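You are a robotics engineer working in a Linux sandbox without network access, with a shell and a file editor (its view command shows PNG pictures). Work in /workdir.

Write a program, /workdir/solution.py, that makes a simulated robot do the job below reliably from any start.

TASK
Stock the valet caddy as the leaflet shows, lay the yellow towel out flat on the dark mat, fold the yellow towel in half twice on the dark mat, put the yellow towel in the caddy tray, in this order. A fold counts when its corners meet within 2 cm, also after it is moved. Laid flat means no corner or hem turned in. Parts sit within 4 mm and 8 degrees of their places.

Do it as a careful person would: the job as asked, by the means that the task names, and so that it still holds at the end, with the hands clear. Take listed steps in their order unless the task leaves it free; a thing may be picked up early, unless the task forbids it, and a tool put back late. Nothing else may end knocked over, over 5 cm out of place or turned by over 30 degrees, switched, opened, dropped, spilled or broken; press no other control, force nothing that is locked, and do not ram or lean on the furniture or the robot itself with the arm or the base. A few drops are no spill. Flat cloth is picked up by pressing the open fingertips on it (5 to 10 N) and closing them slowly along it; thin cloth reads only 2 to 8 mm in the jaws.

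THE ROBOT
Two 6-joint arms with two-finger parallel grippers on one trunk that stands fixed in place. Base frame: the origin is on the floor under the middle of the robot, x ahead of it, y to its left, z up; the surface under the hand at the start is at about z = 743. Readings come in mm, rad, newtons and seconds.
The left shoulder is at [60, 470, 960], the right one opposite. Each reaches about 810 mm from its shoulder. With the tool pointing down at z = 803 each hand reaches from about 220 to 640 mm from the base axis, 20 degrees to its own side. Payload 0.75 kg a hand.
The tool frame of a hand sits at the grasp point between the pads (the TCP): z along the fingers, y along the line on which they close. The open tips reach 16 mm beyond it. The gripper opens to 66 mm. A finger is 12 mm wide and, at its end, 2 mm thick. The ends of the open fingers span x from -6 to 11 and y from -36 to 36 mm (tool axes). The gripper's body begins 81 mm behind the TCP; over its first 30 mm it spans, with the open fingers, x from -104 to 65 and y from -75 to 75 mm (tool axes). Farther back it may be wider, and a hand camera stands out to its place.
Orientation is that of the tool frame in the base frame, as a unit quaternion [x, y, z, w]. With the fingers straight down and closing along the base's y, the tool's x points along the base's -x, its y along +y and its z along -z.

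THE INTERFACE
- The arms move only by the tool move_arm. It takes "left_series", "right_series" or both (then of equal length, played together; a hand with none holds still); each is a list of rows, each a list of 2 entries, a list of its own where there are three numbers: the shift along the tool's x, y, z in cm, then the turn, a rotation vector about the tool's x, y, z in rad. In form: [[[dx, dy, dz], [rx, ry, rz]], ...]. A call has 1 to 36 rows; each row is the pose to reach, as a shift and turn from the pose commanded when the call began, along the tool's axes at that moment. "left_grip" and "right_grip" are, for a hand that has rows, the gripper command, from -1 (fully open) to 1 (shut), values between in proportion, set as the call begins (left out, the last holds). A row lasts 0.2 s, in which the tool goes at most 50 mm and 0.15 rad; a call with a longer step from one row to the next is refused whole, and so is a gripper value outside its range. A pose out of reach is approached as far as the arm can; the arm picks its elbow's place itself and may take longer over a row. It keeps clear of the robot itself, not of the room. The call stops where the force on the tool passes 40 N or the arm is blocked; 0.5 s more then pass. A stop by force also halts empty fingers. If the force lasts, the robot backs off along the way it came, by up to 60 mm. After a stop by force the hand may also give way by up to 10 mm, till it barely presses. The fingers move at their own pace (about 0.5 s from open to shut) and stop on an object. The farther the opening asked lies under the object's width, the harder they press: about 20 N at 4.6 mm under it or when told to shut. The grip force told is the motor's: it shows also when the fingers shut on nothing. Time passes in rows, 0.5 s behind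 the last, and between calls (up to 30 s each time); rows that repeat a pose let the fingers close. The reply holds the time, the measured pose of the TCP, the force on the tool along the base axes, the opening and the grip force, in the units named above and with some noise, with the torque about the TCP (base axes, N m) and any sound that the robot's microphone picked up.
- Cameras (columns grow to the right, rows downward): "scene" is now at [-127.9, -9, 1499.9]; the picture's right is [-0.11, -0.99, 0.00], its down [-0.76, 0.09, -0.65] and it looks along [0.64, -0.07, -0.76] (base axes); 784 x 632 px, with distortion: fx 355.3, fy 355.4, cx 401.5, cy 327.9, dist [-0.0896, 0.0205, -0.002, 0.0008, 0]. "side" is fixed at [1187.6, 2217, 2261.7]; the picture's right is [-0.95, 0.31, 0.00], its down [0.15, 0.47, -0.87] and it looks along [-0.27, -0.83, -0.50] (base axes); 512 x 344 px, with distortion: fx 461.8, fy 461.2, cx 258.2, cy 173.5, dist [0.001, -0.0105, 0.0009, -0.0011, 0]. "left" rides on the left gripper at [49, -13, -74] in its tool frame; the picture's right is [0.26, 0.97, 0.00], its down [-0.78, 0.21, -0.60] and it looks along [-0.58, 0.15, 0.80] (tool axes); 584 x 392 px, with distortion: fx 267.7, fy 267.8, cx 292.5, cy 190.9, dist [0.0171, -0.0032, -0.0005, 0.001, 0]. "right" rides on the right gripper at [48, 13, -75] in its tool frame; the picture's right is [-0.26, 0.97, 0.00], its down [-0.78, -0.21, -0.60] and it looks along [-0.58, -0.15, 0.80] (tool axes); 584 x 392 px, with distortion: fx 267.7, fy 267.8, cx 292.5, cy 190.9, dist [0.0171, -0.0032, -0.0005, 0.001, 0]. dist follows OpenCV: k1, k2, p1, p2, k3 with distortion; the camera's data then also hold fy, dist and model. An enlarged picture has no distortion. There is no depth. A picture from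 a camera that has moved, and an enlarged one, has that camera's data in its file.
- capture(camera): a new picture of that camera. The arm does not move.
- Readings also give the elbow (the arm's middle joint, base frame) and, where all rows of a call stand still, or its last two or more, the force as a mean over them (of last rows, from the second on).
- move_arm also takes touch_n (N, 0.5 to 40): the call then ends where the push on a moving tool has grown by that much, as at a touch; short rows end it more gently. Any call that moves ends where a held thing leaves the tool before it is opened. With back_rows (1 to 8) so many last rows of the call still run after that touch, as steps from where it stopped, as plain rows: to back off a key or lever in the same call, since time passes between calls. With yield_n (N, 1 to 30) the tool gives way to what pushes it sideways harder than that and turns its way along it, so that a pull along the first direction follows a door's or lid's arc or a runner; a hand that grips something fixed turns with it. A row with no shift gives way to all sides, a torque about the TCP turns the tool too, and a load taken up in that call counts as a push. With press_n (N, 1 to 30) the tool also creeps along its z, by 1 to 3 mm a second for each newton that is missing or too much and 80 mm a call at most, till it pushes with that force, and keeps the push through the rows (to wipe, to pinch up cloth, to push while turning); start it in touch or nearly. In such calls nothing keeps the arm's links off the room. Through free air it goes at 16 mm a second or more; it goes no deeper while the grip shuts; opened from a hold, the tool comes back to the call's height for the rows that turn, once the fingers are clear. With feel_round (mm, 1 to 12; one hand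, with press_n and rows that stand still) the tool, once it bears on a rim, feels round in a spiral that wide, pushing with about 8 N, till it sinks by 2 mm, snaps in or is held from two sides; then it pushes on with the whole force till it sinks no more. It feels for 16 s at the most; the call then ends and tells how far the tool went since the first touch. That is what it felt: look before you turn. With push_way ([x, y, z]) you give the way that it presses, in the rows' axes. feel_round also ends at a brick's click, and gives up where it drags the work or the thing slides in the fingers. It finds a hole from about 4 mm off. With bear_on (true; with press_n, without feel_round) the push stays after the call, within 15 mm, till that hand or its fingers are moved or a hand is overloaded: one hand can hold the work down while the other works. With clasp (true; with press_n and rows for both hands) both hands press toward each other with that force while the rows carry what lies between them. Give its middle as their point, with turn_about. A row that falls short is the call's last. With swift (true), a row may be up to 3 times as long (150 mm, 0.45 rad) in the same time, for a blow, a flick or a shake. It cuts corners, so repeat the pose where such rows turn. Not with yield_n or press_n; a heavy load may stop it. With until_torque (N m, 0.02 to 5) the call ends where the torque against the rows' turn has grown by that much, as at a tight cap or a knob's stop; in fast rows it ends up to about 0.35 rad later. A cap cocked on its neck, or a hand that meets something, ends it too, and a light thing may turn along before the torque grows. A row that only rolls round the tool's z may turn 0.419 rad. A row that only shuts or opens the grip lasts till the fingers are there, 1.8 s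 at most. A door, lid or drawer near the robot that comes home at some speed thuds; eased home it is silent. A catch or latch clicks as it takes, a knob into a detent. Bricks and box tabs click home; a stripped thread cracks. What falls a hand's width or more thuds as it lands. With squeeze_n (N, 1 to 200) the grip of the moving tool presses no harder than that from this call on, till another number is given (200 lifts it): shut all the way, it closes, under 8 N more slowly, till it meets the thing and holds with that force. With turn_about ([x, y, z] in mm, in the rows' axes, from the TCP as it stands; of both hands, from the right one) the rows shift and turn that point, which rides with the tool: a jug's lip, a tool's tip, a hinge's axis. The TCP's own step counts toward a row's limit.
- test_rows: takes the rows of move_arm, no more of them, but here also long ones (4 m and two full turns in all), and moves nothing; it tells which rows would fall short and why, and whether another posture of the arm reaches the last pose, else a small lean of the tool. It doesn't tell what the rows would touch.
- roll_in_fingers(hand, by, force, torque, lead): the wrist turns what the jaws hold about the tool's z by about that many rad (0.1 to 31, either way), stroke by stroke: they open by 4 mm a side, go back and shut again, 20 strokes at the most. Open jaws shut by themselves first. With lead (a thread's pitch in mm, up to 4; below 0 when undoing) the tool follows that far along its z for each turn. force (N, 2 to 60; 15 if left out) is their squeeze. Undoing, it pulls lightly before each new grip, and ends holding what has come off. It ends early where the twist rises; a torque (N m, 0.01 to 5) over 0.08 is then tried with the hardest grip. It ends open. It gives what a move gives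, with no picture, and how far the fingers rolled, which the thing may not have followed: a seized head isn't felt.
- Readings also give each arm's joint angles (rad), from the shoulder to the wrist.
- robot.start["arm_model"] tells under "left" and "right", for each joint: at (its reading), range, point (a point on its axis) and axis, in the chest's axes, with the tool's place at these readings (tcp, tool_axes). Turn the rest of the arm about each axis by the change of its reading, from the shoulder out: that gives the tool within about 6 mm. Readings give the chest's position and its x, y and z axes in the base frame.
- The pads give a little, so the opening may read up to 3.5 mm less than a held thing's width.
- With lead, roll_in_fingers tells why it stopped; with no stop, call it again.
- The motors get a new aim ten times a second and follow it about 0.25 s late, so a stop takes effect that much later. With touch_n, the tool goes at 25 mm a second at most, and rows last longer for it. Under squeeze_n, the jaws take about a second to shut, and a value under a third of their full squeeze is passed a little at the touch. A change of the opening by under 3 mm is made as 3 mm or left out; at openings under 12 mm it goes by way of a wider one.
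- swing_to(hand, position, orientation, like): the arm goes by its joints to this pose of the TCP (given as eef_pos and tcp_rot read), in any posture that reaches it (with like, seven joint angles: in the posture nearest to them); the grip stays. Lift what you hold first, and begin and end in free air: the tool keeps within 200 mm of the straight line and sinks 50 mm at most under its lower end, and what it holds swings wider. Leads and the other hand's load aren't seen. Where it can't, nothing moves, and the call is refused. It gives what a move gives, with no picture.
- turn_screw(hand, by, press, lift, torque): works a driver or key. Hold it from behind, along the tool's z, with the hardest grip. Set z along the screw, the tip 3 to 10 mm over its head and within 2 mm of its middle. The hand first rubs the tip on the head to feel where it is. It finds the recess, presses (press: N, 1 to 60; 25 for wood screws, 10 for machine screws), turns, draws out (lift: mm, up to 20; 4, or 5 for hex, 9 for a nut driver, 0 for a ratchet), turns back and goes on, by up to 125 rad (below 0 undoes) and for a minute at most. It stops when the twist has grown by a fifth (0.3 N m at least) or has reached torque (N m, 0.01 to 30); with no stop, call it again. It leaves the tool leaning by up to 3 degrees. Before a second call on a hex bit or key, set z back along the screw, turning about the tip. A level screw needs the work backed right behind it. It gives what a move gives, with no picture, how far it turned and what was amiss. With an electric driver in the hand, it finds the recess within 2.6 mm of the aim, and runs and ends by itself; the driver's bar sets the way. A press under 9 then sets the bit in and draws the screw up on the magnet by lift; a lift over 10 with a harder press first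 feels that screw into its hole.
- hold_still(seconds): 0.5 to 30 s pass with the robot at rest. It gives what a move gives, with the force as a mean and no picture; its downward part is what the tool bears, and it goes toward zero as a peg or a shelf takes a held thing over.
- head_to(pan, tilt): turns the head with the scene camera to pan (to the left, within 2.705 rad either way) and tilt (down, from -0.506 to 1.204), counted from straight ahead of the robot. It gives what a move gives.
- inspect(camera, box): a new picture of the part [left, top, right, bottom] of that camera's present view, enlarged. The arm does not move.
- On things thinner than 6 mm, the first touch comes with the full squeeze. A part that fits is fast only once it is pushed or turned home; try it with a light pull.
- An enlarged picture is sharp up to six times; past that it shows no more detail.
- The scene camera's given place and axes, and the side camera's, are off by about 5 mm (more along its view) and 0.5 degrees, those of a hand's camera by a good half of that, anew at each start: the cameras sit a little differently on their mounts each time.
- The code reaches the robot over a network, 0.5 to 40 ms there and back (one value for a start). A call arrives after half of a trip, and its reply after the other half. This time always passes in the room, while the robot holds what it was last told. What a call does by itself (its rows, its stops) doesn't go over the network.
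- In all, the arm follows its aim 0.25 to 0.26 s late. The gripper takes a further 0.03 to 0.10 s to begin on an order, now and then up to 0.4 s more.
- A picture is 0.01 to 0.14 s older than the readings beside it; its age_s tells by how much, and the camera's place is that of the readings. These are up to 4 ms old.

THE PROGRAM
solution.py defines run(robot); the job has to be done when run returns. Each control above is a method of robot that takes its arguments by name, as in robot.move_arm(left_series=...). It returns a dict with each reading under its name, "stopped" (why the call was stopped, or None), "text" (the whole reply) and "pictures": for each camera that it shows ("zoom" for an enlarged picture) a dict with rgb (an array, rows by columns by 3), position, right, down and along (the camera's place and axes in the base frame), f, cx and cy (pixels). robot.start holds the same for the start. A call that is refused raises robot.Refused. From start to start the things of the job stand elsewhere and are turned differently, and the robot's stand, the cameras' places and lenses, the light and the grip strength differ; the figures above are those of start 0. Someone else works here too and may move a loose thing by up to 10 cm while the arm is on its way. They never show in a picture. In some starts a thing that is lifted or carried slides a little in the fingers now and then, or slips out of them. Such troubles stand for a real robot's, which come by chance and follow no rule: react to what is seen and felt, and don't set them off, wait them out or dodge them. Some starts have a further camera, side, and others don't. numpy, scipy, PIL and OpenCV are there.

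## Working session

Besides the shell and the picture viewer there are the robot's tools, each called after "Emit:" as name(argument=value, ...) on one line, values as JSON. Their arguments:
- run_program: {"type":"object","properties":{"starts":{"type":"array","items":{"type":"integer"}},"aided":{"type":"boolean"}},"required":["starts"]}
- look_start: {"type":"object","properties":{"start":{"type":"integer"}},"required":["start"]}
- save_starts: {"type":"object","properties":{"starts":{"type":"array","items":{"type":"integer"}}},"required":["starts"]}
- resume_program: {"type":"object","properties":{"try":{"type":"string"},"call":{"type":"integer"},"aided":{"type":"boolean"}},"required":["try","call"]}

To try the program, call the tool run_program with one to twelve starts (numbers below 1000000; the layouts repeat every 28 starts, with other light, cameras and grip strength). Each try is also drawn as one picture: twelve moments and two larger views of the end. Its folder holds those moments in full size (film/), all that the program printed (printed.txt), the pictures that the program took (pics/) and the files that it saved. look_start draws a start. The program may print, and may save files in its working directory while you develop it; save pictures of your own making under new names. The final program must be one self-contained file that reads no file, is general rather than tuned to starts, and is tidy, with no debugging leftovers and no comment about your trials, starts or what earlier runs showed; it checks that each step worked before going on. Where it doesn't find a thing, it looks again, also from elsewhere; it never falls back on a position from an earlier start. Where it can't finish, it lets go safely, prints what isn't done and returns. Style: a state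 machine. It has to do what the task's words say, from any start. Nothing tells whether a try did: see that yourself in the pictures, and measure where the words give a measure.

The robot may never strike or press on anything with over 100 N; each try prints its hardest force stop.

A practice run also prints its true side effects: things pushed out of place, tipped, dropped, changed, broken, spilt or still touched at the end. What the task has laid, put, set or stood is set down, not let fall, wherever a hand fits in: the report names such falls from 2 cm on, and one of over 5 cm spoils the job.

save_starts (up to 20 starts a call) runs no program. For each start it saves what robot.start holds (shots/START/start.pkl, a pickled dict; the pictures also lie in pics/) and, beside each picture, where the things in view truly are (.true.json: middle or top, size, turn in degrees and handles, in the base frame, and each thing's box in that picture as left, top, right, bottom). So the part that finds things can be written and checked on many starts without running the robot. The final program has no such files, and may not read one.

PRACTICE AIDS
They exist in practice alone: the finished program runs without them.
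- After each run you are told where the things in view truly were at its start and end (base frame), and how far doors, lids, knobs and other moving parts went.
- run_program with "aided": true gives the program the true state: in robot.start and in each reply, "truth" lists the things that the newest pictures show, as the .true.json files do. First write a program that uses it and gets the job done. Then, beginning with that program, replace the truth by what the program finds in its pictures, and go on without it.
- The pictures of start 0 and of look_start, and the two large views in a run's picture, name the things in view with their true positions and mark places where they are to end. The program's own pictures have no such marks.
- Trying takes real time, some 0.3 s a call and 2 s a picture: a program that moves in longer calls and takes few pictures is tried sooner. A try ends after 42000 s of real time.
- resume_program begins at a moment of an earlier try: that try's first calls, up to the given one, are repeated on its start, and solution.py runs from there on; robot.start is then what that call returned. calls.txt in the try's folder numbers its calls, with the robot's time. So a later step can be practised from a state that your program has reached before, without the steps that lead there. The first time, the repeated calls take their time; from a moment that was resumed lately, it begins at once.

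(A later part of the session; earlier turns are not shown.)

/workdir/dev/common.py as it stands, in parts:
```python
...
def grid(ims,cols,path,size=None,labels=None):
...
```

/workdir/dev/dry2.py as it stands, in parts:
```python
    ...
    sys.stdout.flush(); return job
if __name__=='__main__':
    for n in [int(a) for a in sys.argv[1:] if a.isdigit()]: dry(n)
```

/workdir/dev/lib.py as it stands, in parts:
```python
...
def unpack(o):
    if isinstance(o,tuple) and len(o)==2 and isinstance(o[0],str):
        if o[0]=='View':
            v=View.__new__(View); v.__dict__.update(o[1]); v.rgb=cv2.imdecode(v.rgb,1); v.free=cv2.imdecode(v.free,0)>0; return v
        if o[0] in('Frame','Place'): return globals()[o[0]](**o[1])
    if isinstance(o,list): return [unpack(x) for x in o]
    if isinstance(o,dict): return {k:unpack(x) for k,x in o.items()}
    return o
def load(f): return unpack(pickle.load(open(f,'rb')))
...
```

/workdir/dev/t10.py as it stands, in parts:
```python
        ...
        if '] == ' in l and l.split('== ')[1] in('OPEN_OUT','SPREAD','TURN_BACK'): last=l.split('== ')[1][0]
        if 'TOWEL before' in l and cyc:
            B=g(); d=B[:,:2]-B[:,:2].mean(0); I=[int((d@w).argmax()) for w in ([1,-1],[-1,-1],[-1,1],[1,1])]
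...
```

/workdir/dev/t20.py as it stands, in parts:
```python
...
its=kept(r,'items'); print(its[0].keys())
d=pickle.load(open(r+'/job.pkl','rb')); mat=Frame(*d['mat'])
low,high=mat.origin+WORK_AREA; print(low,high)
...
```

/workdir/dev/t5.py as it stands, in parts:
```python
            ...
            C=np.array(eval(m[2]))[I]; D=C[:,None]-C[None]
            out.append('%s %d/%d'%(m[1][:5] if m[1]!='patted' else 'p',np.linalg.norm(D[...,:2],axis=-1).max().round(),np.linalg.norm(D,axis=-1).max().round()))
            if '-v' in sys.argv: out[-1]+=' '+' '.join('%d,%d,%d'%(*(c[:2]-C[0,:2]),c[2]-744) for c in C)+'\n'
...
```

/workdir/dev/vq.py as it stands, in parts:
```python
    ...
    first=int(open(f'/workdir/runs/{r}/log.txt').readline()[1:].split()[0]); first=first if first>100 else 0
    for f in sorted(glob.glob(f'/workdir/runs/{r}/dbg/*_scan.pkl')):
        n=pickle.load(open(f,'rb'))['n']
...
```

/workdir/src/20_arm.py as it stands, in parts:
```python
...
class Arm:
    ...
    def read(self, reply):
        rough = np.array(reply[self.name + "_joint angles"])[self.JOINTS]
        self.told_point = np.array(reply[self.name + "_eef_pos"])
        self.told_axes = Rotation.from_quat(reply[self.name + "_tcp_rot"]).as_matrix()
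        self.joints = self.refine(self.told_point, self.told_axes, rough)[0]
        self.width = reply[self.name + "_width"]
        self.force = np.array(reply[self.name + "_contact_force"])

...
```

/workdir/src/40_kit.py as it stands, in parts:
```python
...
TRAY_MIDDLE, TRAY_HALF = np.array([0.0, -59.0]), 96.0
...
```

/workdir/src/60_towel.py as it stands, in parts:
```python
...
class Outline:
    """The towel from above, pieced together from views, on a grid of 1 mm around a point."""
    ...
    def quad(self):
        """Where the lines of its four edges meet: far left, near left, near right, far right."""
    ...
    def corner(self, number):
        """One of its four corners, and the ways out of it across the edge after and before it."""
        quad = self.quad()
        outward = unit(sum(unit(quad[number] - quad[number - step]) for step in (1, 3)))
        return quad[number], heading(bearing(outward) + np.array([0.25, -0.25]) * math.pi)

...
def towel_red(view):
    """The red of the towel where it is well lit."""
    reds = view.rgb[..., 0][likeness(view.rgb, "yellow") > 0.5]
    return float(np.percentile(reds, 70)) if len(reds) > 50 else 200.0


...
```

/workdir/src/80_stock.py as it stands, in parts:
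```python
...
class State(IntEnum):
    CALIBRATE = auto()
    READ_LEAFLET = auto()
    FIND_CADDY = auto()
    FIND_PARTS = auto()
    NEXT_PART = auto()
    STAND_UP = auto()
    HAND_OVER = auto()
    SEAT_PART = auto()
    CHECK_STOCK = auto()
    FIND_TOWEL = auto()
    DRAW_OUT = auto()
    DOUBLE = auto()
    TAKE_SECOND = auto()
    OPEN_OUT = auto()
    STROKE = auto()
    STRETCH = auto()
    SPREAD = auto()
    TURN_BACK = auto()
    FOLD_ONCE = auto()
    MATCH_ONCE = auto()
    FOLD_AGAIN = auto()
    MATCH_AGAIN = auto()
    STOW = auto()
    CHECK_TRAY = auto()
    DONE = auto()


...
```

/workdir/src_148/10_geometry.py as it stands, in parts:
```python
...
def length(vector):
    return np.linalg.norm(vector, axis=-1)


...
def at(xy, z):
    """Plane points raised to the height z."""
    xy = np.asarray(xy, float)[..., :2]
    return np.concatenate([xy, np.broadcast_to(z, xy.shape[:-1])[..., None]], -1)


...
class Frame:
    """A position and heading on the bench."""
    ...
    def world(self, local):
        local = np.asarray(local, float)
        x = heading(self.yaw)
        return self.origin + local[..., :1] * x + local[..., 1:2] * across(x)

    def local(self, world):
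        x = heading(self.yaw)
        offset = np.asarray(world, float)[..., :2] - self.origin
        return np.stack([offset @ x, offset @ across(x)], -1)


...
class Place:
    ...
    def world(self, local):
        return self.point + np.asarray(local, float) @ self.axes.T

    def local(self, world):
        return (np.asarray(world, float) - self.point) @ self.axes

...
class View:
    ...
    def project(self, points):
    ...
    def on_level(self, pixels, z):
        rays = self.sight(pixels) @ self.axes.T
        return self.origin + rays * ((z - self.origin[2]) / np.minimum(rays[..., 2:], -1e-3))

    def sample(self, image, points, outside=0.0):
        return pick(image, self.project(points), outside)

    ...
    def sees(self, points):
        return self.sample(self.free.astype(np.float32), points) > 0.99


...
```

```bash
cd /workdir/dev; python3 t3.py 146 147 148 150; python3 t7.py 150 | cut -c1-330
```

```text
146_start477 r2.4 l2.4 z3,4=5,9 far(3,-19) >(1,-18) rough 144/145 F2 1,-11 -55,-126 -5,3 z14 tray 131/131 tidied 130/130 DONE
146_start480 r3.3 l10.4 z3,4=24,14 far(-5,6) >(-2,4) rough 26/30 F2 0,5 7,-2 4,-7 z18 tray 17/23 tidied 13/20 DONE
146_start481 r2.5 l1.9 z3,4=28,14 far(-12,16) >(2,7) rough 23/25 F2 4,10 0,2 -3,-6 z13 tray 46/46 tidied 49/49 DONE
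146_start482 r5.0 l0.0 l2.0 z3,4=16,9 far(-3,3) >(-3,1) rough 24/28 F2 -4,6 2,2 0,-1 z15 tray 13/17 tidied 7/12 DONE
146_start486 r2.8 l2.1 z3,4=24,11 far(-20,9) >(-7,2) rough 15/21 F2 -4,8 0,17 4,6 z12 tray 40/40 tidied 9/14 DONE
146_start492 r2.3 l0.0 l2.3 z3,4=24,21 far(-5,28) >(11,21) even
146_start495 r3.1 l0.0 l0.0 l3.6 z3,4=22,21 far(2,-2) >(2,-2) rough 21/28 F2 3,5 0,2 7,-4 z19 tray 5/18 tidied 9/19 DONE
146_start501 r2.4 l2.2 z3,4=23,19 far(-12,7) >(-12,6) rough 15/16 F2 -13,9 -1,20 -4,19 z8 tray 14/14 tidied 15/16 DONE
148_start507 r3.2 l0.0 l0.0 l0.0 end
148_start508 r2.9 l2.9 z3,4=27,20 far(-2,8) >(10,3) rough 24/27 F2 12,7 -2,6 -9,-3 z13 tray 32/34 seen
148_start511 r2.4 l2.0 z3,4=22,9 far(-10,9) >(-8,6) rough 26/27 F2 -7,13 -2,0 -14,-2 z9 tray 24/24 tidied 15/16 DONE
148_start517 r3.1 l1.8 z3,4=27,15 far(-1,2) >(3,-2) rough 23/25 F2 5,0 2,1 0,-17 z10 tray 33/34 tidied 18/20 DONE
148_start523 r2.6 l2.6 z3,4=21,16 far(15,19) >(1,10) rough 16/17 F2 -1,11 2,9 -7,14 z7 tray 6/8 tidied 14/15 DONE
148_start525 r2.7 l0.0 l2.7 z3,4=31,8 far(2,4) >(6,-1) rough 21/27 F2 8,1 7,4 7,-6 z18 tray 22/27 tidied 16/22 DONE
148_start530 r5.3 l10.3 z3,4=11,10 far(0,-1) >(0,-2) rough 23/30 F2 4,-1 6,2 -2,-1 z17 tray 9/17 tidied 12/19 DONE
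150_start532 r2.6 l1.7 z3,4=15,19 far(5,1) >(13,-7) rough 24/25 F2 11,-3 13,-3 20,-17 z8 tray 26/27 tidied 15/21 DONE
150_start533 r2.0 l1.9 z3,4=10,25 far(-8,5) >(-8,6) rough 140/140 F2 -7,9 -51,-126 -9,1 z11 tray 141/143 tidied 143/145 DONE
150_start534 r4.0 l1.4 z3,4=9,6 far(-3,4) >(-3,3) rough 17/28 F2 -1,1 -2,6 -3,6 z18 tray 46/47 tidied 20/26 DONE
150_start536 r2.3 l10.1 z3,4=36,33 far(0,0) >(-1,0) rough 3/10 F2 1,4 6,8 6,7 z7 tray 8/11 tidied 6/10 DONE
150_start537 r2.2 l1.8 z3,4=15,12 far(-2,5) >(24,-15) rough 51/52 F2 26,-12 26,-13 17,-45 z14 tray 44/46 tidied 43/43 DONE
150_start538 r3.1 l1.9 z3,4=21,11 far(-3,2) >(-3,2) rough 12/14 F2 -3,6 -3,3 -12,6 z7 tray 43/44 tidied 5/6 DONE
150_start539 r1.7 l3.1 z3,4=17,6 far(0,14) >(0,11) rough 28/29 F2 2,12 10,-10 -5,-1 z4 tray 27/31 tidied 34/46 DONE
150_start540 r1.7 l2.2 z3,4=29,10 far(-2,14) >(-1,11) rough 31/34 F2 -1,14 7,2 -14,-6 z13 tray 29/32 tidied 33/35 DONE
150_start541 r3.0 l2.5 z3,4=20,8 far(-23,18) >(-21,16) rough 23/27 F2 -20,16 1,7 -5,8 z16 tray 22/25 tidied 30/35 DONE
150_start542 r2.5 l1.6 z3,4=33,12 far(-8,6) >(-3,3) rough 16/16 F2 0,7 3,6 7,0 z7 tray 18/18 tidied 22/22 DONE
150_start543 r2.1 l1.9 z3,4=23,11 far(9,9) >(33,-9) even
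150_start532 tray                     5,0,0       8,-3,17     18,-19,7    27/27
                 0,0 0,0              5,0,0       7,-3,17     17,-17,9    L1 [27 44]
                 -11,10 -11,8         1,5,1       0,6,16      5,-6,9      L1 [36 34]
                 -20,9 -17,8          -2,7,0      -6,6,16     -4,-7,10    L1 [46 35]
                 -30,10 -18,8         -4,7,0      -18,7,17    -14,-7,12   L1 [56 35]
             end -20,7                -3,7,0      -14,7,19    -10,-5,13   L1 [45 37]
             tidied                   -3,8,0      -12,9,17    -5,-3,12    15/21
150_start533 tray                     53,15,0     22,-123,23  57,-4,13    142/144
                 0,0 0,0              57,15,0     25,-121,23  55,1,8      L1 [ 1 28]
                 -8,7 -4,5            50,22,0     25,-119,22  46,8,8      L1 [ 9 21]
             end -6,6                 51,22,0     26,-120,22  47,8,7      L1 [ 6 23]
             tidied                   55,18,0     23,-122,22  53,3,7      144/145
150_start534 tray                     31,-14,0    34,-21,11   37,-28,11   46/48
                 0,0 0,0              31,-16,0    33,-23,12   35,-30,11   L1 [ 8 63]
                 -8,5 -1,0            31,-16,0    33,-22,12   27,-26,13   L1 [17 58]
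                 -3,8 0,0             32,-16,0    33,-22,12   31,-23,13   L1 [12 54]
                 -1,13 1,0            32,-15,0    34,-20,11   34,-20,13   L1 [10 50]
                 -2,16 0,1            33,-16,0    34,-17,11   34,-17,13   L1 [10 48]
                 -2,21 0,1            33,-17,0    34,-13,12   34,-14,14   L1 [10 43]
                 -2,25 0,1            33,-15,0    34,-8,11    34,-8,13    L1 [10 39]
                 -1,29 0,1            33,-13,0    34,-5,11    35,-5,13    L1 [10 35]
                 0,0 0,0              32,-7,0     34,-2,12    35,-3,14    L1 [ 9 64]
                 -10,6 -8,-1          25,-3,0     27,-2,13    25,-1,18    L1 [20 58]
                 -21,12 -15,-1        19,-1,0     20,-1,14    17,-2,19    L1 [30 52]
                 -16,17 -13,-3        19,0,0      20,-1,14    18,-2,19    L1 [26 47]
                 -16,23 -14,-4        19,0,0      20,-1,14    18,-2,19    L1 [26 41]
             end -17,26               19,0,0      20,-1,14    18,-2,19    L1 [26 37]
             tidied                   19,0,0      20,-1,14    18,-2,19    20/26
150_start536 tray                     1,1,1       6,1,3       9,-1,7      9/11
                 0,0 0,0              1,1,1       7,1,3       8,-1,11     L1 [32 39]
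                 -10,5 -8,4           0,1,1       -2,5,2      -3,3,14     L1 [42 34]
                 -20,4 -8,3           -1,1,1      -12,4,4     -13,3,12    L1 [52 35]
             end -11,3                0,2,1       -5,5,3      -6,2,14     L1 [43 35]
             tidied                   0,1,1       -3,6,2      -2,4,9      6/10
150_start537 tray                     39,3,0      31,-7,11    20,-37,13   45/47
                 0,0 0,0              36,12,0     30,-3,13    23,-29,9    L1 [ 2 28]
                 -5,4 0,0             37,12,0     27,-3,16    18,-25,9    L1 [ 6 25]
                 1,8 0,0              38,12,2     32,-1,20    26,-21,5    L1 [-1 20]
                 0,12 -1,1            39,11,1     33,5,14     25,-18,5    L1 [ 0 17]
                 -1,15 -1,3           39,10,0     31,6,15     23,-17,5    L1 [ 1 15]
             end -1,15                39,10,0     31,6,15     23,-17,5    L1 [ 1 15]
             tidied                   44,3,0      37,2,14     25,-22,9    44/44
150_start538 tray                     12,-22,2    16,-28,4    20,-39,8    44/45
                 0,0 0,0              13,-21,3    17,-27,4    21,-38,8    L1 [41 41]
                 -8,4 -6,0            13,-21,3    15,-26,4    13,-30,7    L1 [49 37]
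                 -16,7 -12,-2         5,-15,2     6,-19,4     4,-23,7     L1 [58 34]
                 -14,11 -12,-1        6,-14,2     7,-18,4     7,-21,7     L1 [55 30]
                 0,0 0,0              6,-13,2     7,-16,4     7,-19,7     L1 [43 52]
                 -8,3 -3,0            2,-12,3     3,-13,5     -1,-14,7    L1 [50 49]
                 -4,6 -3,0            3,-8,2      4,-10,4     2,-9,6      L1 [46 45]
                 -4,12 -3,0           2,-4,3      5,-5,4      1,-4,6      L1 [46 40]
                 -3,15 -2,2           2,-1,2      5,-2,4      1,-1,5      L1 [46 37]
                 -3,20 -2,4           2,0,2       5,0,4       2,0,6       L1 [46 32]
             end -4,19                3,0,2       6,0,3       3,0,5       L1 [46 33]
             tidied                   2,0,2       5,0,3       2,0,5       5/6
150_start539 tray                     -25,7,18    -9,-15,2    -20,-17,6   28/32
                 0,0 0,0              -24,10,18   -10,-14,2   -22,-13,5   L1 [47 35]
                 -7,4 0,0             -26,10,18   -15,-12,3   -30,-9,5    L1 [55 31]
                 -2,7 1,0             -26,10,18   -13,-11,3   -27,-7,8    L1 [50 28]
                 -2,10 1,0            -25,9,18    -13,-11,2   -26,-6,10   L1 [49 26]
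                 -1,13 1,-1           -24,10,18   -13,-7,3    -25,-1,12   L1 [48 22]
                 -1,16 1,0            -26,12,20   -12,-5,3    -25,2,11    L1 [48 19]
                 -1,21 2,0            -27,12,22   -12,-1,3    -25,7,10    L1 [48 14]
                 -1,25 2,-1           -26,10,21   -12,3,3     -24,9,11    L1 [48 10]
                 0,0 0,0              -30,10,28   -13,9,5     -29,9,19    L1 [45 33]
                 -9,2 0,-1            -31,10,28   -16,8,6     -35,7,22    L1 [54 31]
                 0,6 1,-3             -32,11,30   -15,8,7     -33,9,22    L1 [45 28]
                 -2,8 0,-3            -32,11,30   -16,9,6     -33,10,22   L1 [48 25]
             end -1,13                -32,12,30   -16,8,6     -33,9,23    L1 [47 21]
             tidied                   -33,9,31    -17,6,6     -34,6,23    34/46
150_start540 tray                     -2,1,1      -1,-5,4     -25,-15,14  30/33
                 0,0 0,0              -2,1,2      -1,-5,5     -31,-14,13  L1 [39 44]
                 -9,6 -3,0            -1,0,1      -3,-5,4     -38,-10,15  L1 [46 39]
                 -3,12 1,1            -1,0,1      1,-1,3      -34,-2,14   L1 [42 32]
                 -4,18 1,5            -1,1,1      1,4,4       -36,2,15    L1 [43 27]
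             end -4,16                -1,0,1      1,4,5       -32,2,11    L1 [42 29]
             tidied                   -1,2,1      1,5,2       -32,4,14    34/36
150_start541 tray                     -15,17,1    -6,3,5      -20,6,15    23/26
                 0,0 0,0              -17,16,0    -6,2,7      -21,2,17    L1 [41 34]
                 -7,3 0,0             -16,16,2    -9,2,10     -27,4,19    L1 [47 31]
                 -2,6 0,0             -16,15,7    -8,4,10     -25,9,18    L1 [42 28]
                 -2,10 1,0            -17,14,7    -9,4,10     -26,7,23    L1 [43 25]
                 -1,14 1,0            -17,15,5    -8,6,11     -25,11,25   L1 [42 21]
                 -2,18 2,1            -17,17,1    -7,9,9      -27,16,25   L1 [43 17]
                 -1,22 2,5            -17,19,4    -7,11,9     -25,21,24   L1 [42 13]
             end -1,18                -17,20,2    -7,11,7     -24,19,19   L1 [42 17]
             tidied                   -15,20,0    -4,11,4     -22,22,18   31/35
150_start542 tray                     -16,-4,3    -4,-5,4     -1,-15,4    19/19
                 0,0 0,0              -17,2,3     -3,-2,7     -2,-14,8    L1 [40 41]
                 -8,3 -3,0            -23,5,2     -9,2,6      -8,-10,7    L1 [47 38]
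                 -5,7 -2,1            -22,5,2     -7,4,8      -5,-7,7     L1 [44 34]
                 -5,10 -2,4           -21,5,1     -7,3,16     -4,-5,12    L1 [43 31]
             end -4,11                -20,5,0     -7,3,18     -4,-4,13    L1 [42 30]
             tidied                   -22,2,0     -8,3,17     -5,-4,12    22/22
```

```bash
cd /workdir/dev; cat vt.py; grep -n "def snap" -A16 hooks.py; grep -n "def keep" -A10 hooks.py; grep -l "TOWEL tidied" ../runs/*/log.txt | sed 's/.*runs\///; s/_.*//' | uniq -c | tr '\n' ' '
```

```text
"""vt.py cols size mm TAG RUN... : top view of the first scan after 'TOWEL TAG'"""
from vout import *
import glob,re
cols,sz,mm=map(int,sys.argv[1:4]); tag=sys.argv[4]; ims=[];lab=[]
for n in sys.argv[5:]:
  for r in sorted(glob.glob(f'/workdir/runs/{int(n):03d}_start*')):
    ks=None
    for l in open(r+'/log.txt'):
        if 'TOWEL '+tag in l:
            c=int(l[1:].split()[0]); ks=ks or kept(r,'scan'); kk=[k for k in ks if k['n']>=c-2]
            if not kk: break
            k=kk[0]
            T=dict(k['truth']); T['yellow towel']=dict(T['yellow towel'],own_corners=eval(re.search(r'\[\[.*?\]\]',l)[0]))
            im,o=draw(k['obj'],k['around'],T,mm,marks=False); ims.append(im); lab.append(f"{r.split('/')[-1]} n{c}")
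            if not os.environ.get('ALL'): break
grid(ims,cols,'/workdir/view/a.png',size=(sz,sz),labels=lab)
42:def snap(tag,c,h):
43-    """scene zoom for my own eyes"""
44-    s=Dev.cur; v=View(s.start['pictures']['scene']) if 'scene' in s.start['pictures'] else getattr(s,'_sv',None) if '_sv' in s.__dict__ else None
45-    if v is None: v=s._sv=View(s.capture(camera='scene')['pictures']['scene'])
46-    P=np.array([[c[0]+a*h[0],c[1]+b*h[1],c[2]+e*h[2]] for a in (-1,1) for b in (-1,1) for e in (-1,1)])
47-    uv=v.project(P); lo=np.maximum(uv.min(0),0); hi=np.minimum(uv.max(0),[783,631])
48-    z=View(s.inspect(camera='scene',box=[int(lo[0]),int(lo[1]),int(hi[0]),int(hi[1])])['pictures']['zoom']); keep(tag,z); return z
49-def guarded(fn):
50-    def run(robot):
51-        d=Dev(robot)
52-        try: fn(d)
53-        except Exception: trace('CRASH',_tb.format_exc()[-900:]); print('CRASH',_tb.format_exc()[-200:])
54-        trace('end')
55-    return run
56-def report(part):
57-    if not Dev.cur.T: return
58-    T=refresh_truth(); t=T['valet caddy']; F=Frame(np.array(t['centre'][:2]),math.radians(t['yaw']))
27:def keep(tag,obj=None,**kw):
28-    """saves views (as png + pickle) or other objects"""
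29-    s=Dev.cur; s.k+=1; base=f'dbg/{s.k:03d}_{tag}'
30-    def pack(o):
31-        if isinstance(o,View):
32-            d=dict(o.__dict__); d['rgb']=cv2.imencode('.png',o.rgb)[1]; d['free']=cv2.imencode('.png',o.free.astype(np.uint8))[1]
33-            return ('View',{k:v for k,v in d.items() if k in('rgb','free','origin','axes','lens','distortion','size','joints','eye')})
34-        if isinstance(o,(Frame,Place)): return (type(o).__name__,dict(o.__dict__))
35-        if isinstance(o,Arm): return o.name
36-        if isinstance(o,(list,tuple)): return [pack(x) for x in o]
37-        if isinstance(o,dict): return {pack(k):pack(x) for k,x in o.items()}
      1 120       6 129       1 135       1 136       5 137       6 138       7 146       5 148      10 150 
```

```bash
cd /workdir/dev; cat > ve.py <<'EOF'
"""final tray views, corner stack toward the top right, sorted by 3D metric"""
from lib import *
import re
def ends(ns):
    out=[]
    for n in ns:
      for r in sorted(glob.glob(f'/workdir/runs/{int(n):03d}_start*')):
        for l in open(r+'/log.txt'):
            if 'TOWEL tidied' in l:
                c=int(l[1:].split()[0]); C=np.array(eval(re.search(r'\[\[.*?\]\]',l)[0]))
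                fs=sorted(glob.glob(r+'/dbg/*_scan.pkl'))
                k=load(fs[-1]); D=C[:,None]-C
                out.append((length(D).max(),length(D[...,:2]).max(),r,C,k))
    return sorted(out,key=lambda e:e[0])
if __name__=='__main__':
    ims=[];lab=[]
    for d3,d2,r,C,k in ends(sys.argv[1:]):
        o=Outline(k['obj'],k['around']); q=o.quad(); n=length(q-np.median(C[:,:2],0)).argmin(); c,w=o.corner(n)
        u=np.arange(-110,25,0.45); P=c+u[None,:,None]*w[1]+u[::-1,None,None]*w[0]
        v=k['obj'][-1]; im=v.sample(v.rgb,at(P,752.)); im=np.clip(im*225/towel_red(v),0,255).astype(np.uint8)
        for p in C:
            a=v.on_level(v.project(p),752.)[:2]-c; cv2.circle(im,(int((a@w[1]+110)/.45),int((25-a@w[0])/.45)),2,(255,0,0),-1)
        ims.append(im); lab.append('%s %d/%d'%(r[-12:].replace('_start',':'),d2,d3))
    grid(ims,7,'/workdir/view/a.png',size=(270,270),labels=lab)
EOF
python3 ve.py 129 137 138 146 148 150
```

```text
(no output)
```

View /workdir/view/a.png

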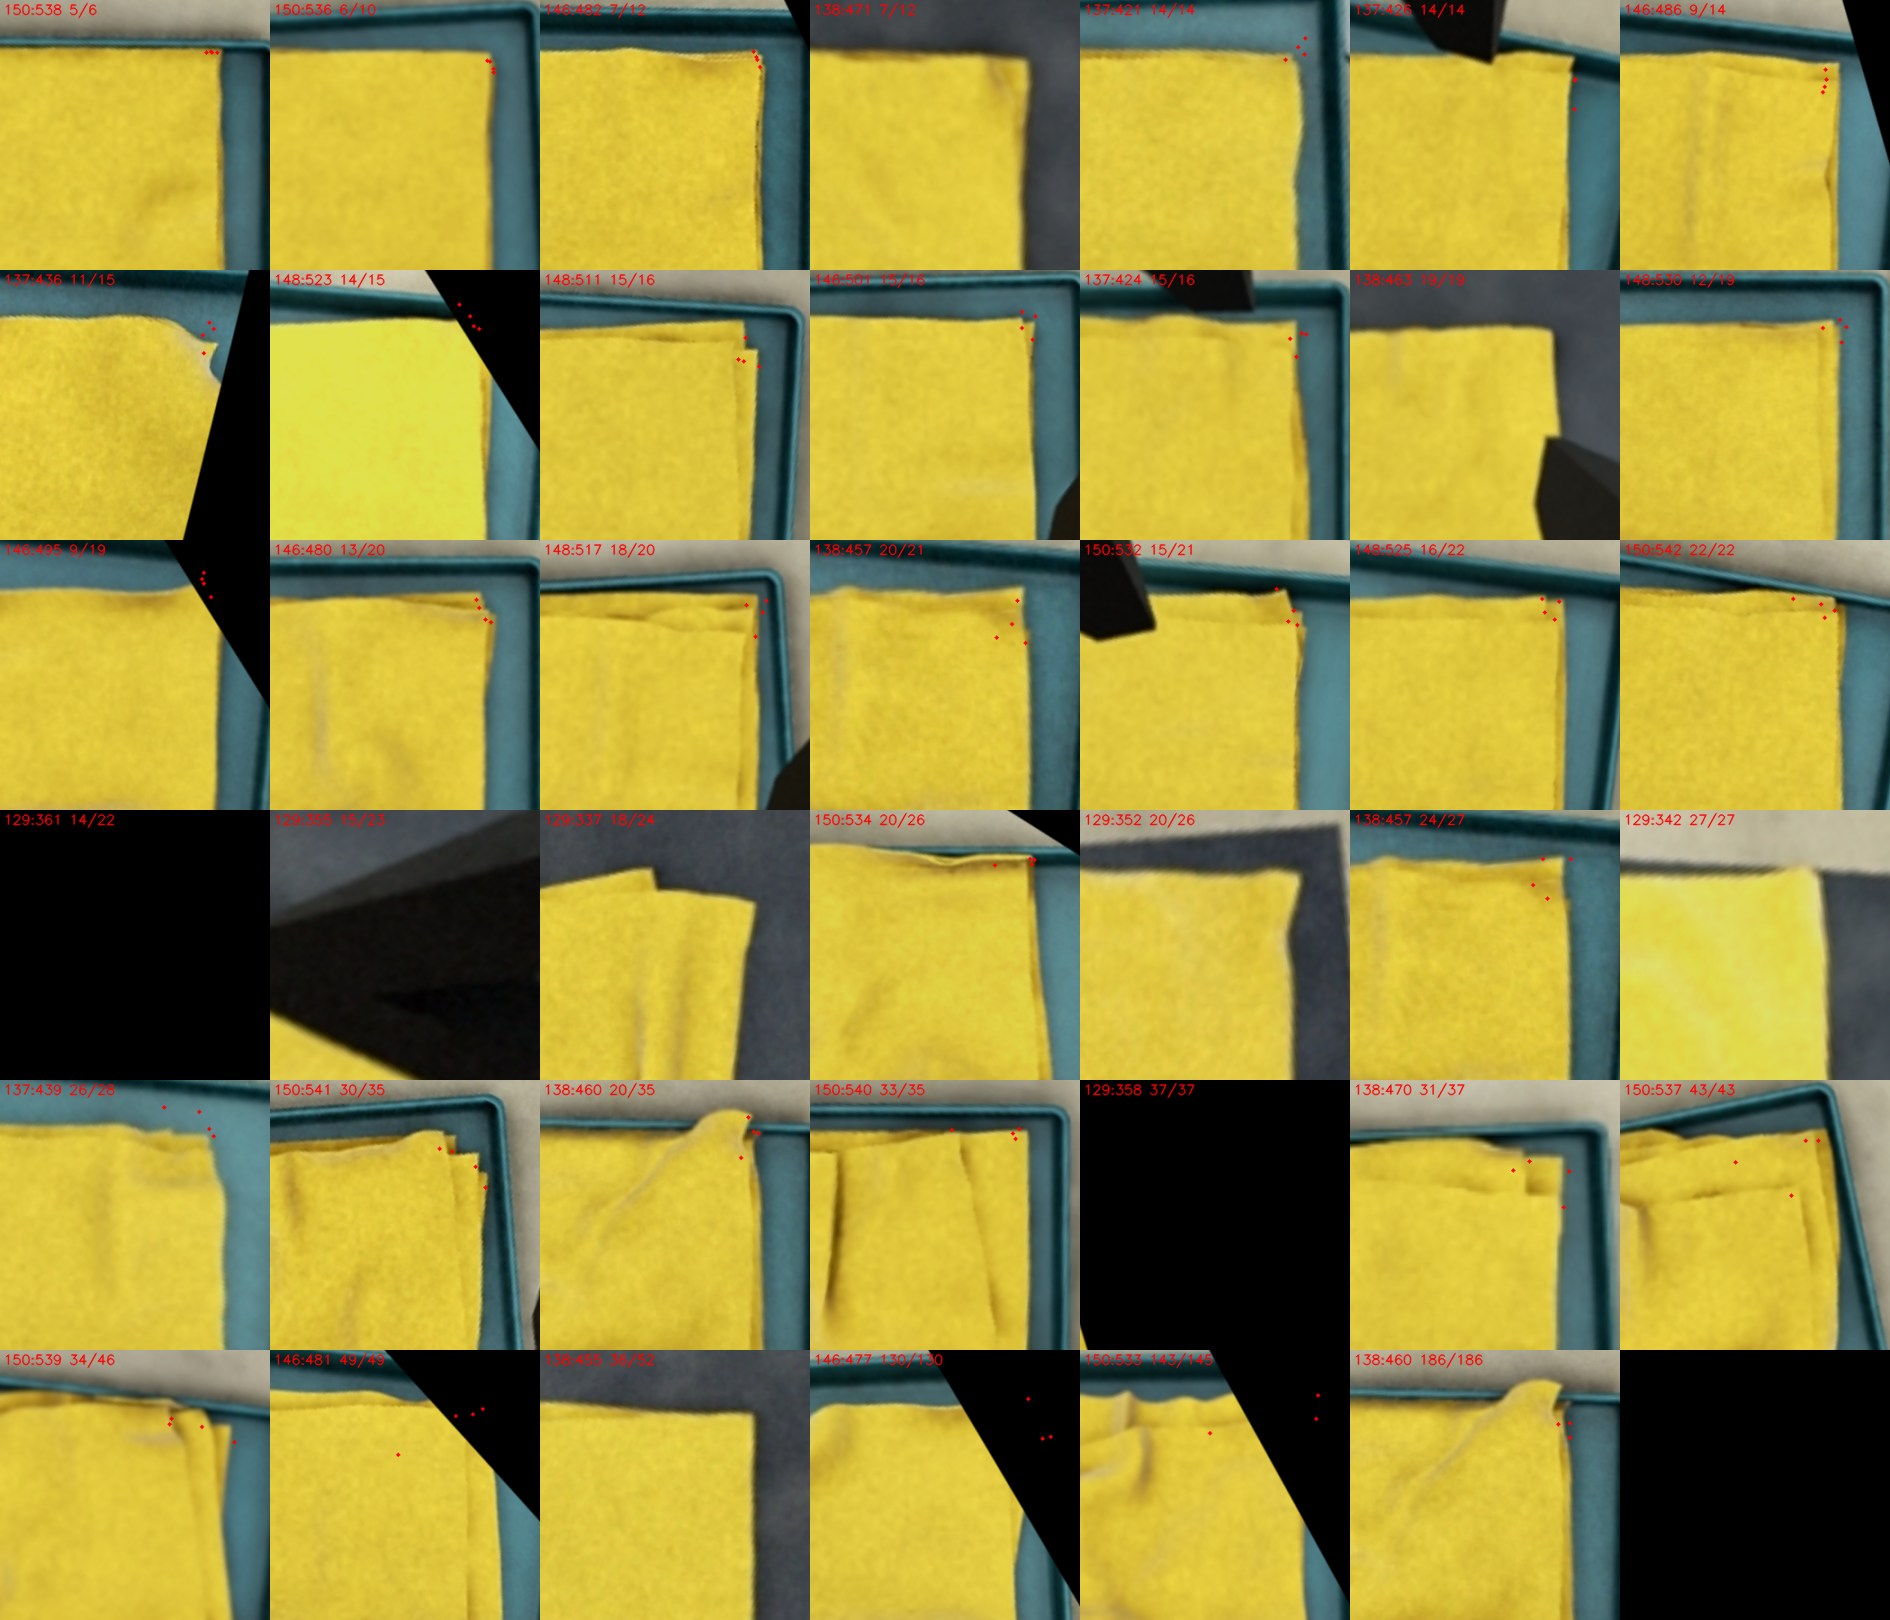

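```bash
cd /workdir/dev; for n in $(ls ../runs | sed 's/_.*//' | uniq | awk '$1>=100'); do python3 sq.py $n 2>/dev/null | grep -E "F1.* (D|S|STRETCH) " | sed "s/^/$n:/" | sed 's/MATCH_ONCE/M1/g; s/MATCH_AGAIN/M2/g; s/STRETCH/X/g' | cut -c1-330; done; grep -l "TOWEL fold2" ../runs/*/log.txt | sed 's/.*runs\///; s/_.*//' | uniq -c | tr '\n' ' '
```

```text
110:265 D O 447:94 S+ 485:94 S+ 529:93 S+ 567:95 S+ 611:97 F1 F2 ST C D D O D !by a corner D O 1004:93 S+ 1042:93 S+ 1082:79 4661r
110:271 D O 450:99 F1 F2 ST C D D !catch the towel D !by a corner D !towel stands out D O 836:98 F1 F2 !to be seen !hands would meet D O 993:92 S+ 1035:88 S+ 1077:91 S+ 1123:91 S+ 1165:92 4937r
113:287 D O 449:98 F1 F2 !the towel's edge D O D O 710:78 D O 799:93 S 839:96 T !the towel's edge 858:94 S 898:97 T !the towel's edge 924:98 S !the towel's edge 957:97 S 997:98 T 1039:87 4029r
113:288 D O 459:93 S 499:94 S 537:93 S 577:96 T 618:98 S 658:97 T 698:98 F1 F2 ST C D D O D O 1076:92 S 1116:92 S 1156:95 T !the towel's edge 1179:95 S 1219:94 T 1263:92 S 1303:95 4970r
113:291 D O 448:91 S 486:92 S 524:99 T !the towel's edge 546:98 S 586:96 T !the towel's edge 619:94 S 659:98 T 704:96 D O 792:94 S 832:94 T 875:96 S 913:99 T !the towel's edge 945:99 F1 !is not even D O 1083:97 S 1121:94 T !the towel's edge 1157:95 S 1195:99 T !the towel's edge 1217:97 F1 F2 ST C 5061r
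113:292 D O 446:100 F1 F2 !the towel's edge D !532. -31. 1188.] D !by a corner D O 652:84 S 692:96 T 730:100 F1 F2 ST C D D !catch the towel D O 1091:92 S 1131:93 S 1171:99 T !the towel's edge 1195:99 S 1235:93 4920r
113:294 D O 459:98 F1 F2 ST C D D !it was laid D O 778:87 S 814:87 S 854:96 T 895:97 S 933:94 S 973:96 T 1014:91 D O 1101:98 S 1141:94 T !the towel's edge 1163:94 S 1203:98 T !the towel's edge 1225:99 S 1263:92 S 1303:96 T 1346:97 F1 !is not even 5241r
113:298 D O 438:99 F1 F2 ST C D D !towel stands out D O 780:94 S 818:96 T 855:98 F1 F2 !to be seen D O 1024:96 S 1062:95 T 1107:92 S 1148:91 S 1188:98 T 1230:98 F1 F2 !the towel's edge !hands would meet !hands would meet !hands would meet !hands would meet !hands would meet !hands would meet !hands would meet !hands would meet !
113:300 D O 450:95 S 490:94 T !the towel's edge 510:94 S 550:94 T !the towel's edge 576:94 S 616:94 T 652:98 F1 F2 !the towel's edge D !by a corner D O 850:92 S 890:93 T !the towel's edge 921:96 S 961:95 T !the towel's edge 981:96 S 1021:96 T 1056:98 S 1096:90 D O 1186:96 S 1226:93 T !the towel's edge 1258:94 S 1298:97 T 1334:96
113:302 D O 453:87 S !hands would meet 466:87 S !hands would meet 481:87 S 521:89 S 561:98 T 599:98 F1 F2 !the towel's edge D !towel stands out D O 825:86 S 865:92 S 905:98 T 946:98 S 988:95 T !the towel's edge 1008:96 S 1048:94 T !the towel's edge 1081:94 D O 1171:90 S 1211:91 T !the towel's edge 1245:94 S 1285:94 4917r
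113:303 D !by a corner D !out of reach D O 529:88 S 568:90 S 604:95 T 639:98 F1 F2 ST C !in the tray D D !it was laid D !by a corner D !by a corner D O 4024r
114:312 D O 451:82 D O 554:95 F1 F2 ST !448. -178. 915.] D O 799:72 D O 885:88 F1 3279r
114:332 D !catch the towel D O 533:98 F1 F2 ST C D D !by a corner D O 876:79 3001r
129:336 D O 457:76 D O 544:83 S 582:98 SHIFT 599:92 S 637:100 T 670:99 F1 M1 !too far apart D !catch the towel D !it was laid D !by a corner D !by a corner 3336r
129:337 D O 439:100 F1 M1 F2 M2 ST C DONE D D !hand fell short D !it was laid D O 860:94 S 900:94 T 940:98 F1 M1 !too far apart 4009r
129:339 ![198. 346. 740.] ![198. 346. 740.] ![198. 346. 740.] ![198. 346. 740.] D O 825:94 S 864:99 SHIFT 891:96 S 929:95 F1 M1 F2 !the towel's end D !catch the towel D !it was laid D O 1201:89 S 1238:95 T !the towel's hem 1259:96 S 1297:95 T !the towel's hem 1328:93 3848r
129:342 D O 459:100 F1 M1 F2 M2 ST C DONE D D !by a corner D O 790:85 S 824:84 S 862:89 S 900:93 T 938:91 S 976:92 3767r
129:345 D O 445:91 S 483:96 T !out of reach 500:96 S 538:96 F1 M1 F2 M2 ST C !too far apart D D !by a corner D !by a corner D O 982:98 F1 M1 4104r
129:346 D O 487:94 S 523:93 S 559:95 T 600:97 F1 M1 !too far apart D O 806:92 S 843:93 S 877:95 T !the towel's hem 901:96 S 941:93 T 983:96 S 1017:96 T !the towel's hem 1043:96 3811r
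129:349 D O 448:100 F1 M1 !is not even D !of the fingers D !catch the towel D !it was laid D O 675:80 D O 770:90 S 807:92 T !out of reach 822:92 S 860:94 T 895:98 S 933:96 T 967:98 3788r
129:352 D O 448:98 F1 M1 F2 M2 ST C DONE D D !of the fingers D !catch the towel D !catch the towel D !catch the towel D O 819:95 S 857:91 T 894:86 S 932:87 S 970:95 T 1008:98 SHIFT 1026:96 3987r
129:355 D O 445:95 S 483:96 T 524:96 S 560:93 S 596:98 F1 M1 F2 M2 ST C DONE D D !towel stands out 911:61 D !towel stands out 3569r
129:358 D O 451:88 S 489:94 T 529:84 S 566:88 S 604:98 SHIFT 627:97 F1 M1 F2 M2 ST C DONE D D O 964:80 3787r
129:361 D O 471:95 S 505:93 T !the towel's hem 531:95 S 565:97 F1 M1 F2 M2 ST C DONE D D !by a corner D O 930:69 3509r
135:374 !where it was D O 492:95 S 531:97 T 579:99 F1 M1 !too far apart D !by a corner D O 799:94 S 838:97 T 884:97 S 923:99 T 970:97 S 1005:98 T 1051:91 S 1086:94 3634r
135:375 D O 451:85 S 488:86 S !the measured one 521:98 S 560:84 S 599:97 T 639:97 F1 M1 F2 M2 ST C DONE D D !by a corner D O 1003:75 3439r
135:378 D !towel stands out D O 504:92 S 543:94 T 588:90 S 623:89 S 661:98 F1 M1 !to be seen D !catch the towel D !by a corner D O 881:88 S 922:91 S 957:97 T 1005:94 S 1043:96 T 1091:92 3880r
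135:383 D !towel stands out 416:67 D O 504:96 S 541:95 T 583:98 F1 M1 F2 !to be seen D !by a corner D O 824:79 S 863:86 S 900:89 S 939:97 F1 M1 !too far apart 3715r
136:393 D O 471:99 SMOOTH 510:98 F1 M1 !too far apart D !by a corner D O 731:93 X 761:93 X 793:93 2508r
136:398 D O 474:99 SMOOTH 513:98 F1 M1 F2 M2 !is not even D !by a corner D O 769:97 X 801:95 X 831:95 SMOOTH 869:95 X 904:96 2731r
136:411 D O 475:99 SMOOTH 516:98 F1 M1 !to be seen D !catch the towel D O 2079r
138:450 D O 462:99 F1 M1 F2 !to be seen D !catch the towel D !catch the towel D !it was laid D O 771:88 X 802:89 X 830:94 X 864:95 S 905:94 T 946:98 X 975:98 X 1006:96 X 1036:99 X 1069:98 S 1104:95 T 1164:91 X 1197:95 X 1228:95 S 1263:93 T 1300:98 X 1333:98 X 1364:96 X 1392:96 4325r
138:451 D O 490:93 X 523:97 F1 M1 F2 M2 ST C !in the tray D D !catch the towel D !by a corner D !it was laid D !towel stands out D O 940:90 X 969:90 X 998:90 X 1030:90 X 1060:92 X 1090:92 S 1133:95 T 1171:87 X 1205:92 X 1241:94 X 1273:94 X 1307:93 4004r
138:455 D O 458:94 X 487:95 X 519:97 F1 M1 F2 M2 ST C DONE D D !by a corner D O 912:93 X 944:92 X 976:92 X 1005:93 X 1035:93 S 1073:90 X 1110:91 X 1138:85 X 1169:87 X 1204:89 S 1246:94 T 1286:99 F1 M1 4352r
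138:457 D O 474:92 X 506:97 X 540:97 F1 M1 F2 M2 ST C DONE D D O 874:95 X 904:95 X !hands would meet 916:95 X 944:96 S 983:95 T !out of reach 1000:95 X 1036:95 S 1073:95 T !out of reach 1092:95 X 1126:95 S 1165:96 T !out of reach 1182:96 X 1214:97 X 1248:97 F1 M1 F2 M2 ST C DONE 4448r
138:460 D O 467:97 F1 M1 F2 M2 ST C DONE D D !it was laid D O 804:99 F1 M1 F2 !to be seen D !hand fell short D O 1087:98 F1 M1 F2 M2 ST C DONE 4568r
138:462 D O 463:88 X 497:91 X 529:96 S 570:92 X 603:92 X 635:95 T 682:94 X 716:94 X 747:96 S 782:94 X 813:98 F1 M1 F2 M2 ST C !too far apart D D !it was laid D O 1209:89 X 1239:89 X 1271:89 X 1299:87 X 1330:88 4119r
138:463 !where it was D O 512:97 X 544:99 F1 M1 F2 M2 ST C DONE D D !towel stands out D O 963:91 X 993:92 X 1023:92 X 1054:93 X 1085:92 S 1123:94 X 1161:96 T 1201:91 X 1232:90 X 1258:97 F1 M1 4204r
138:466 D O 466:99 F1 M1 F2 M2 ST C !in the tray D D O 747:92 X 783:91 X 816:89 X 850:91 X 879:93 X 909:95 S 955:95 T 997:82 X !hands would meet 1009:82 X 1039:84 X 1068:80 X 1095:79 X !hands would meet 1108:79 S 1149:90 X 1181:96 T 1217:98 F1 M1 F2 M2 ST C !in the tray 4095r
138:471 D O 460:99 F1 M1 F2 M2 ST C DONE D D !it was laid D !by a corner D O 838:87 X 870:91 X 903:91 X 936:93 S 972:94 X 1003:93 T 1053:95 X 1086:95 X 1120:97 S 1159:94 T 1198:98 X 1229:95 X 1260:96 S 1295:96 F1 M1 4367r
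146:496 D O 466:98 F1 M1 !too far apart D O 669:88 X 700:88 X 728:79 X 755:84 X 784:87 X 812:91 2488r
      1 025       1 031       4 044       1 046       2 047       1 060       1 063       1 065       1 088       3 089       2 094       1 106       1 108       1 109       2 110       6 113       4 114       1 116       1 120       1 123       1 128       7 129       1 134       1 135       2 136       9 137       9 138       1 139       7 146       6 148      10 150 
```

```bash
cd /workdir/dev; cat > mkset.py <<'EOF'
"""collects scans of folded packets with the true corners -> /tmp/set.pkl"""
from lib import *
import re
out=[]
for n in [113,114,129,135,136,137,138,146,148,150]+[int(a) for a in sys.argv[1:]]:
  for r in sorted(glob.glob(f'/workdir/runs/{n:03d}_start*')):
    L=open(r+'/log.txt').read().split('\n'); raw=None; I=None
    for l in L:
        if 'TOWEL before' in l:
            B=np.array(eval(re.search(r'\[\[.*?\]\]',l)[0])); d=B[:,:2]-B[:,:2].mean(0); I=[int((d@w).argmax()) for w in ([1,-1],[-1,-1],[-1,1],[1,1])]
        m=re.search(r'TOWEL (rough|fold2|tray|tidied) (\[\[.*?\]\])',l)
        if m and I:
            c=int(l[1:].split()[0])
            raw=raw or [pickle.load(open(f,'rb')) for f in sorted(glob.glob(r+'/dbg/*_scan.pkl'))]
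            kk=[k for k in raw if c-3<=k['n']<=c]
            if kk: out.append(dict(run=r[-12:].replace('_start',':'),tag=m[1],C=np.array(eval(m[2]))[I],k=kk[-1],caddy=pickle.load(open(r+'/job.pkl','rb'))['caddy']))
pickle.dump(out,open('/tmp/set.pkl','wb')); print(Counter(e['tag'] for e in out))
EOF
python3 mkset.py; cat > ve2.py <<'EOF'
from lib import *
ims=[];lab=[]
for e in pickle.load(open('/tmp/set.pkl','rb')):
    if e['tag']!=sys.argv[1] or int(e['run'][:3])<int(sys.argv[2]): continue
    k=unpack(e['k']); F=Frame(*e['caddy']); u=np.arange(-115,115,0.75)
    P=at(F.world(TRAY_MIDDLE+np.dstack(np.meshgrid(u,u[::-1]))),752.)
    tot=0;w=0
    for v in k['obj']:
        s=v.sees(P)[...,None]*1.0; tot=tot+s*v.sample(v.rgb,P)*225/towel_red(v)*(np.asarray(w)==0); w=np.maximum(w,s)
    im=np.clip(tot,0,255).astype(np.uint8); C=e['C']; D=C[:,None]-C
    for i,p in enumerate(C):
        a=F.local(p)-TRAY_MIDDLE; cv2.circle(im,(int((a[0]+115)/.75),int((115-a[1])/.75)),2,[(255,0,0),(0,160,0),(0,0,255),(255,255,255)][i],-1)
    ims.append(im); lab.append('%s %d/%d'%(e['run'],length(D[...,:2]).max(),length(D).max()))
grid(ims,6,'/workdir/view/a.png',size=(307,307),labels=lab)
EOF
python3 ve2.py tray 146
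```

```text
Counter({'rough': 64, 'fold2': 64, 'tray': 61, 'tidied': 43})
```

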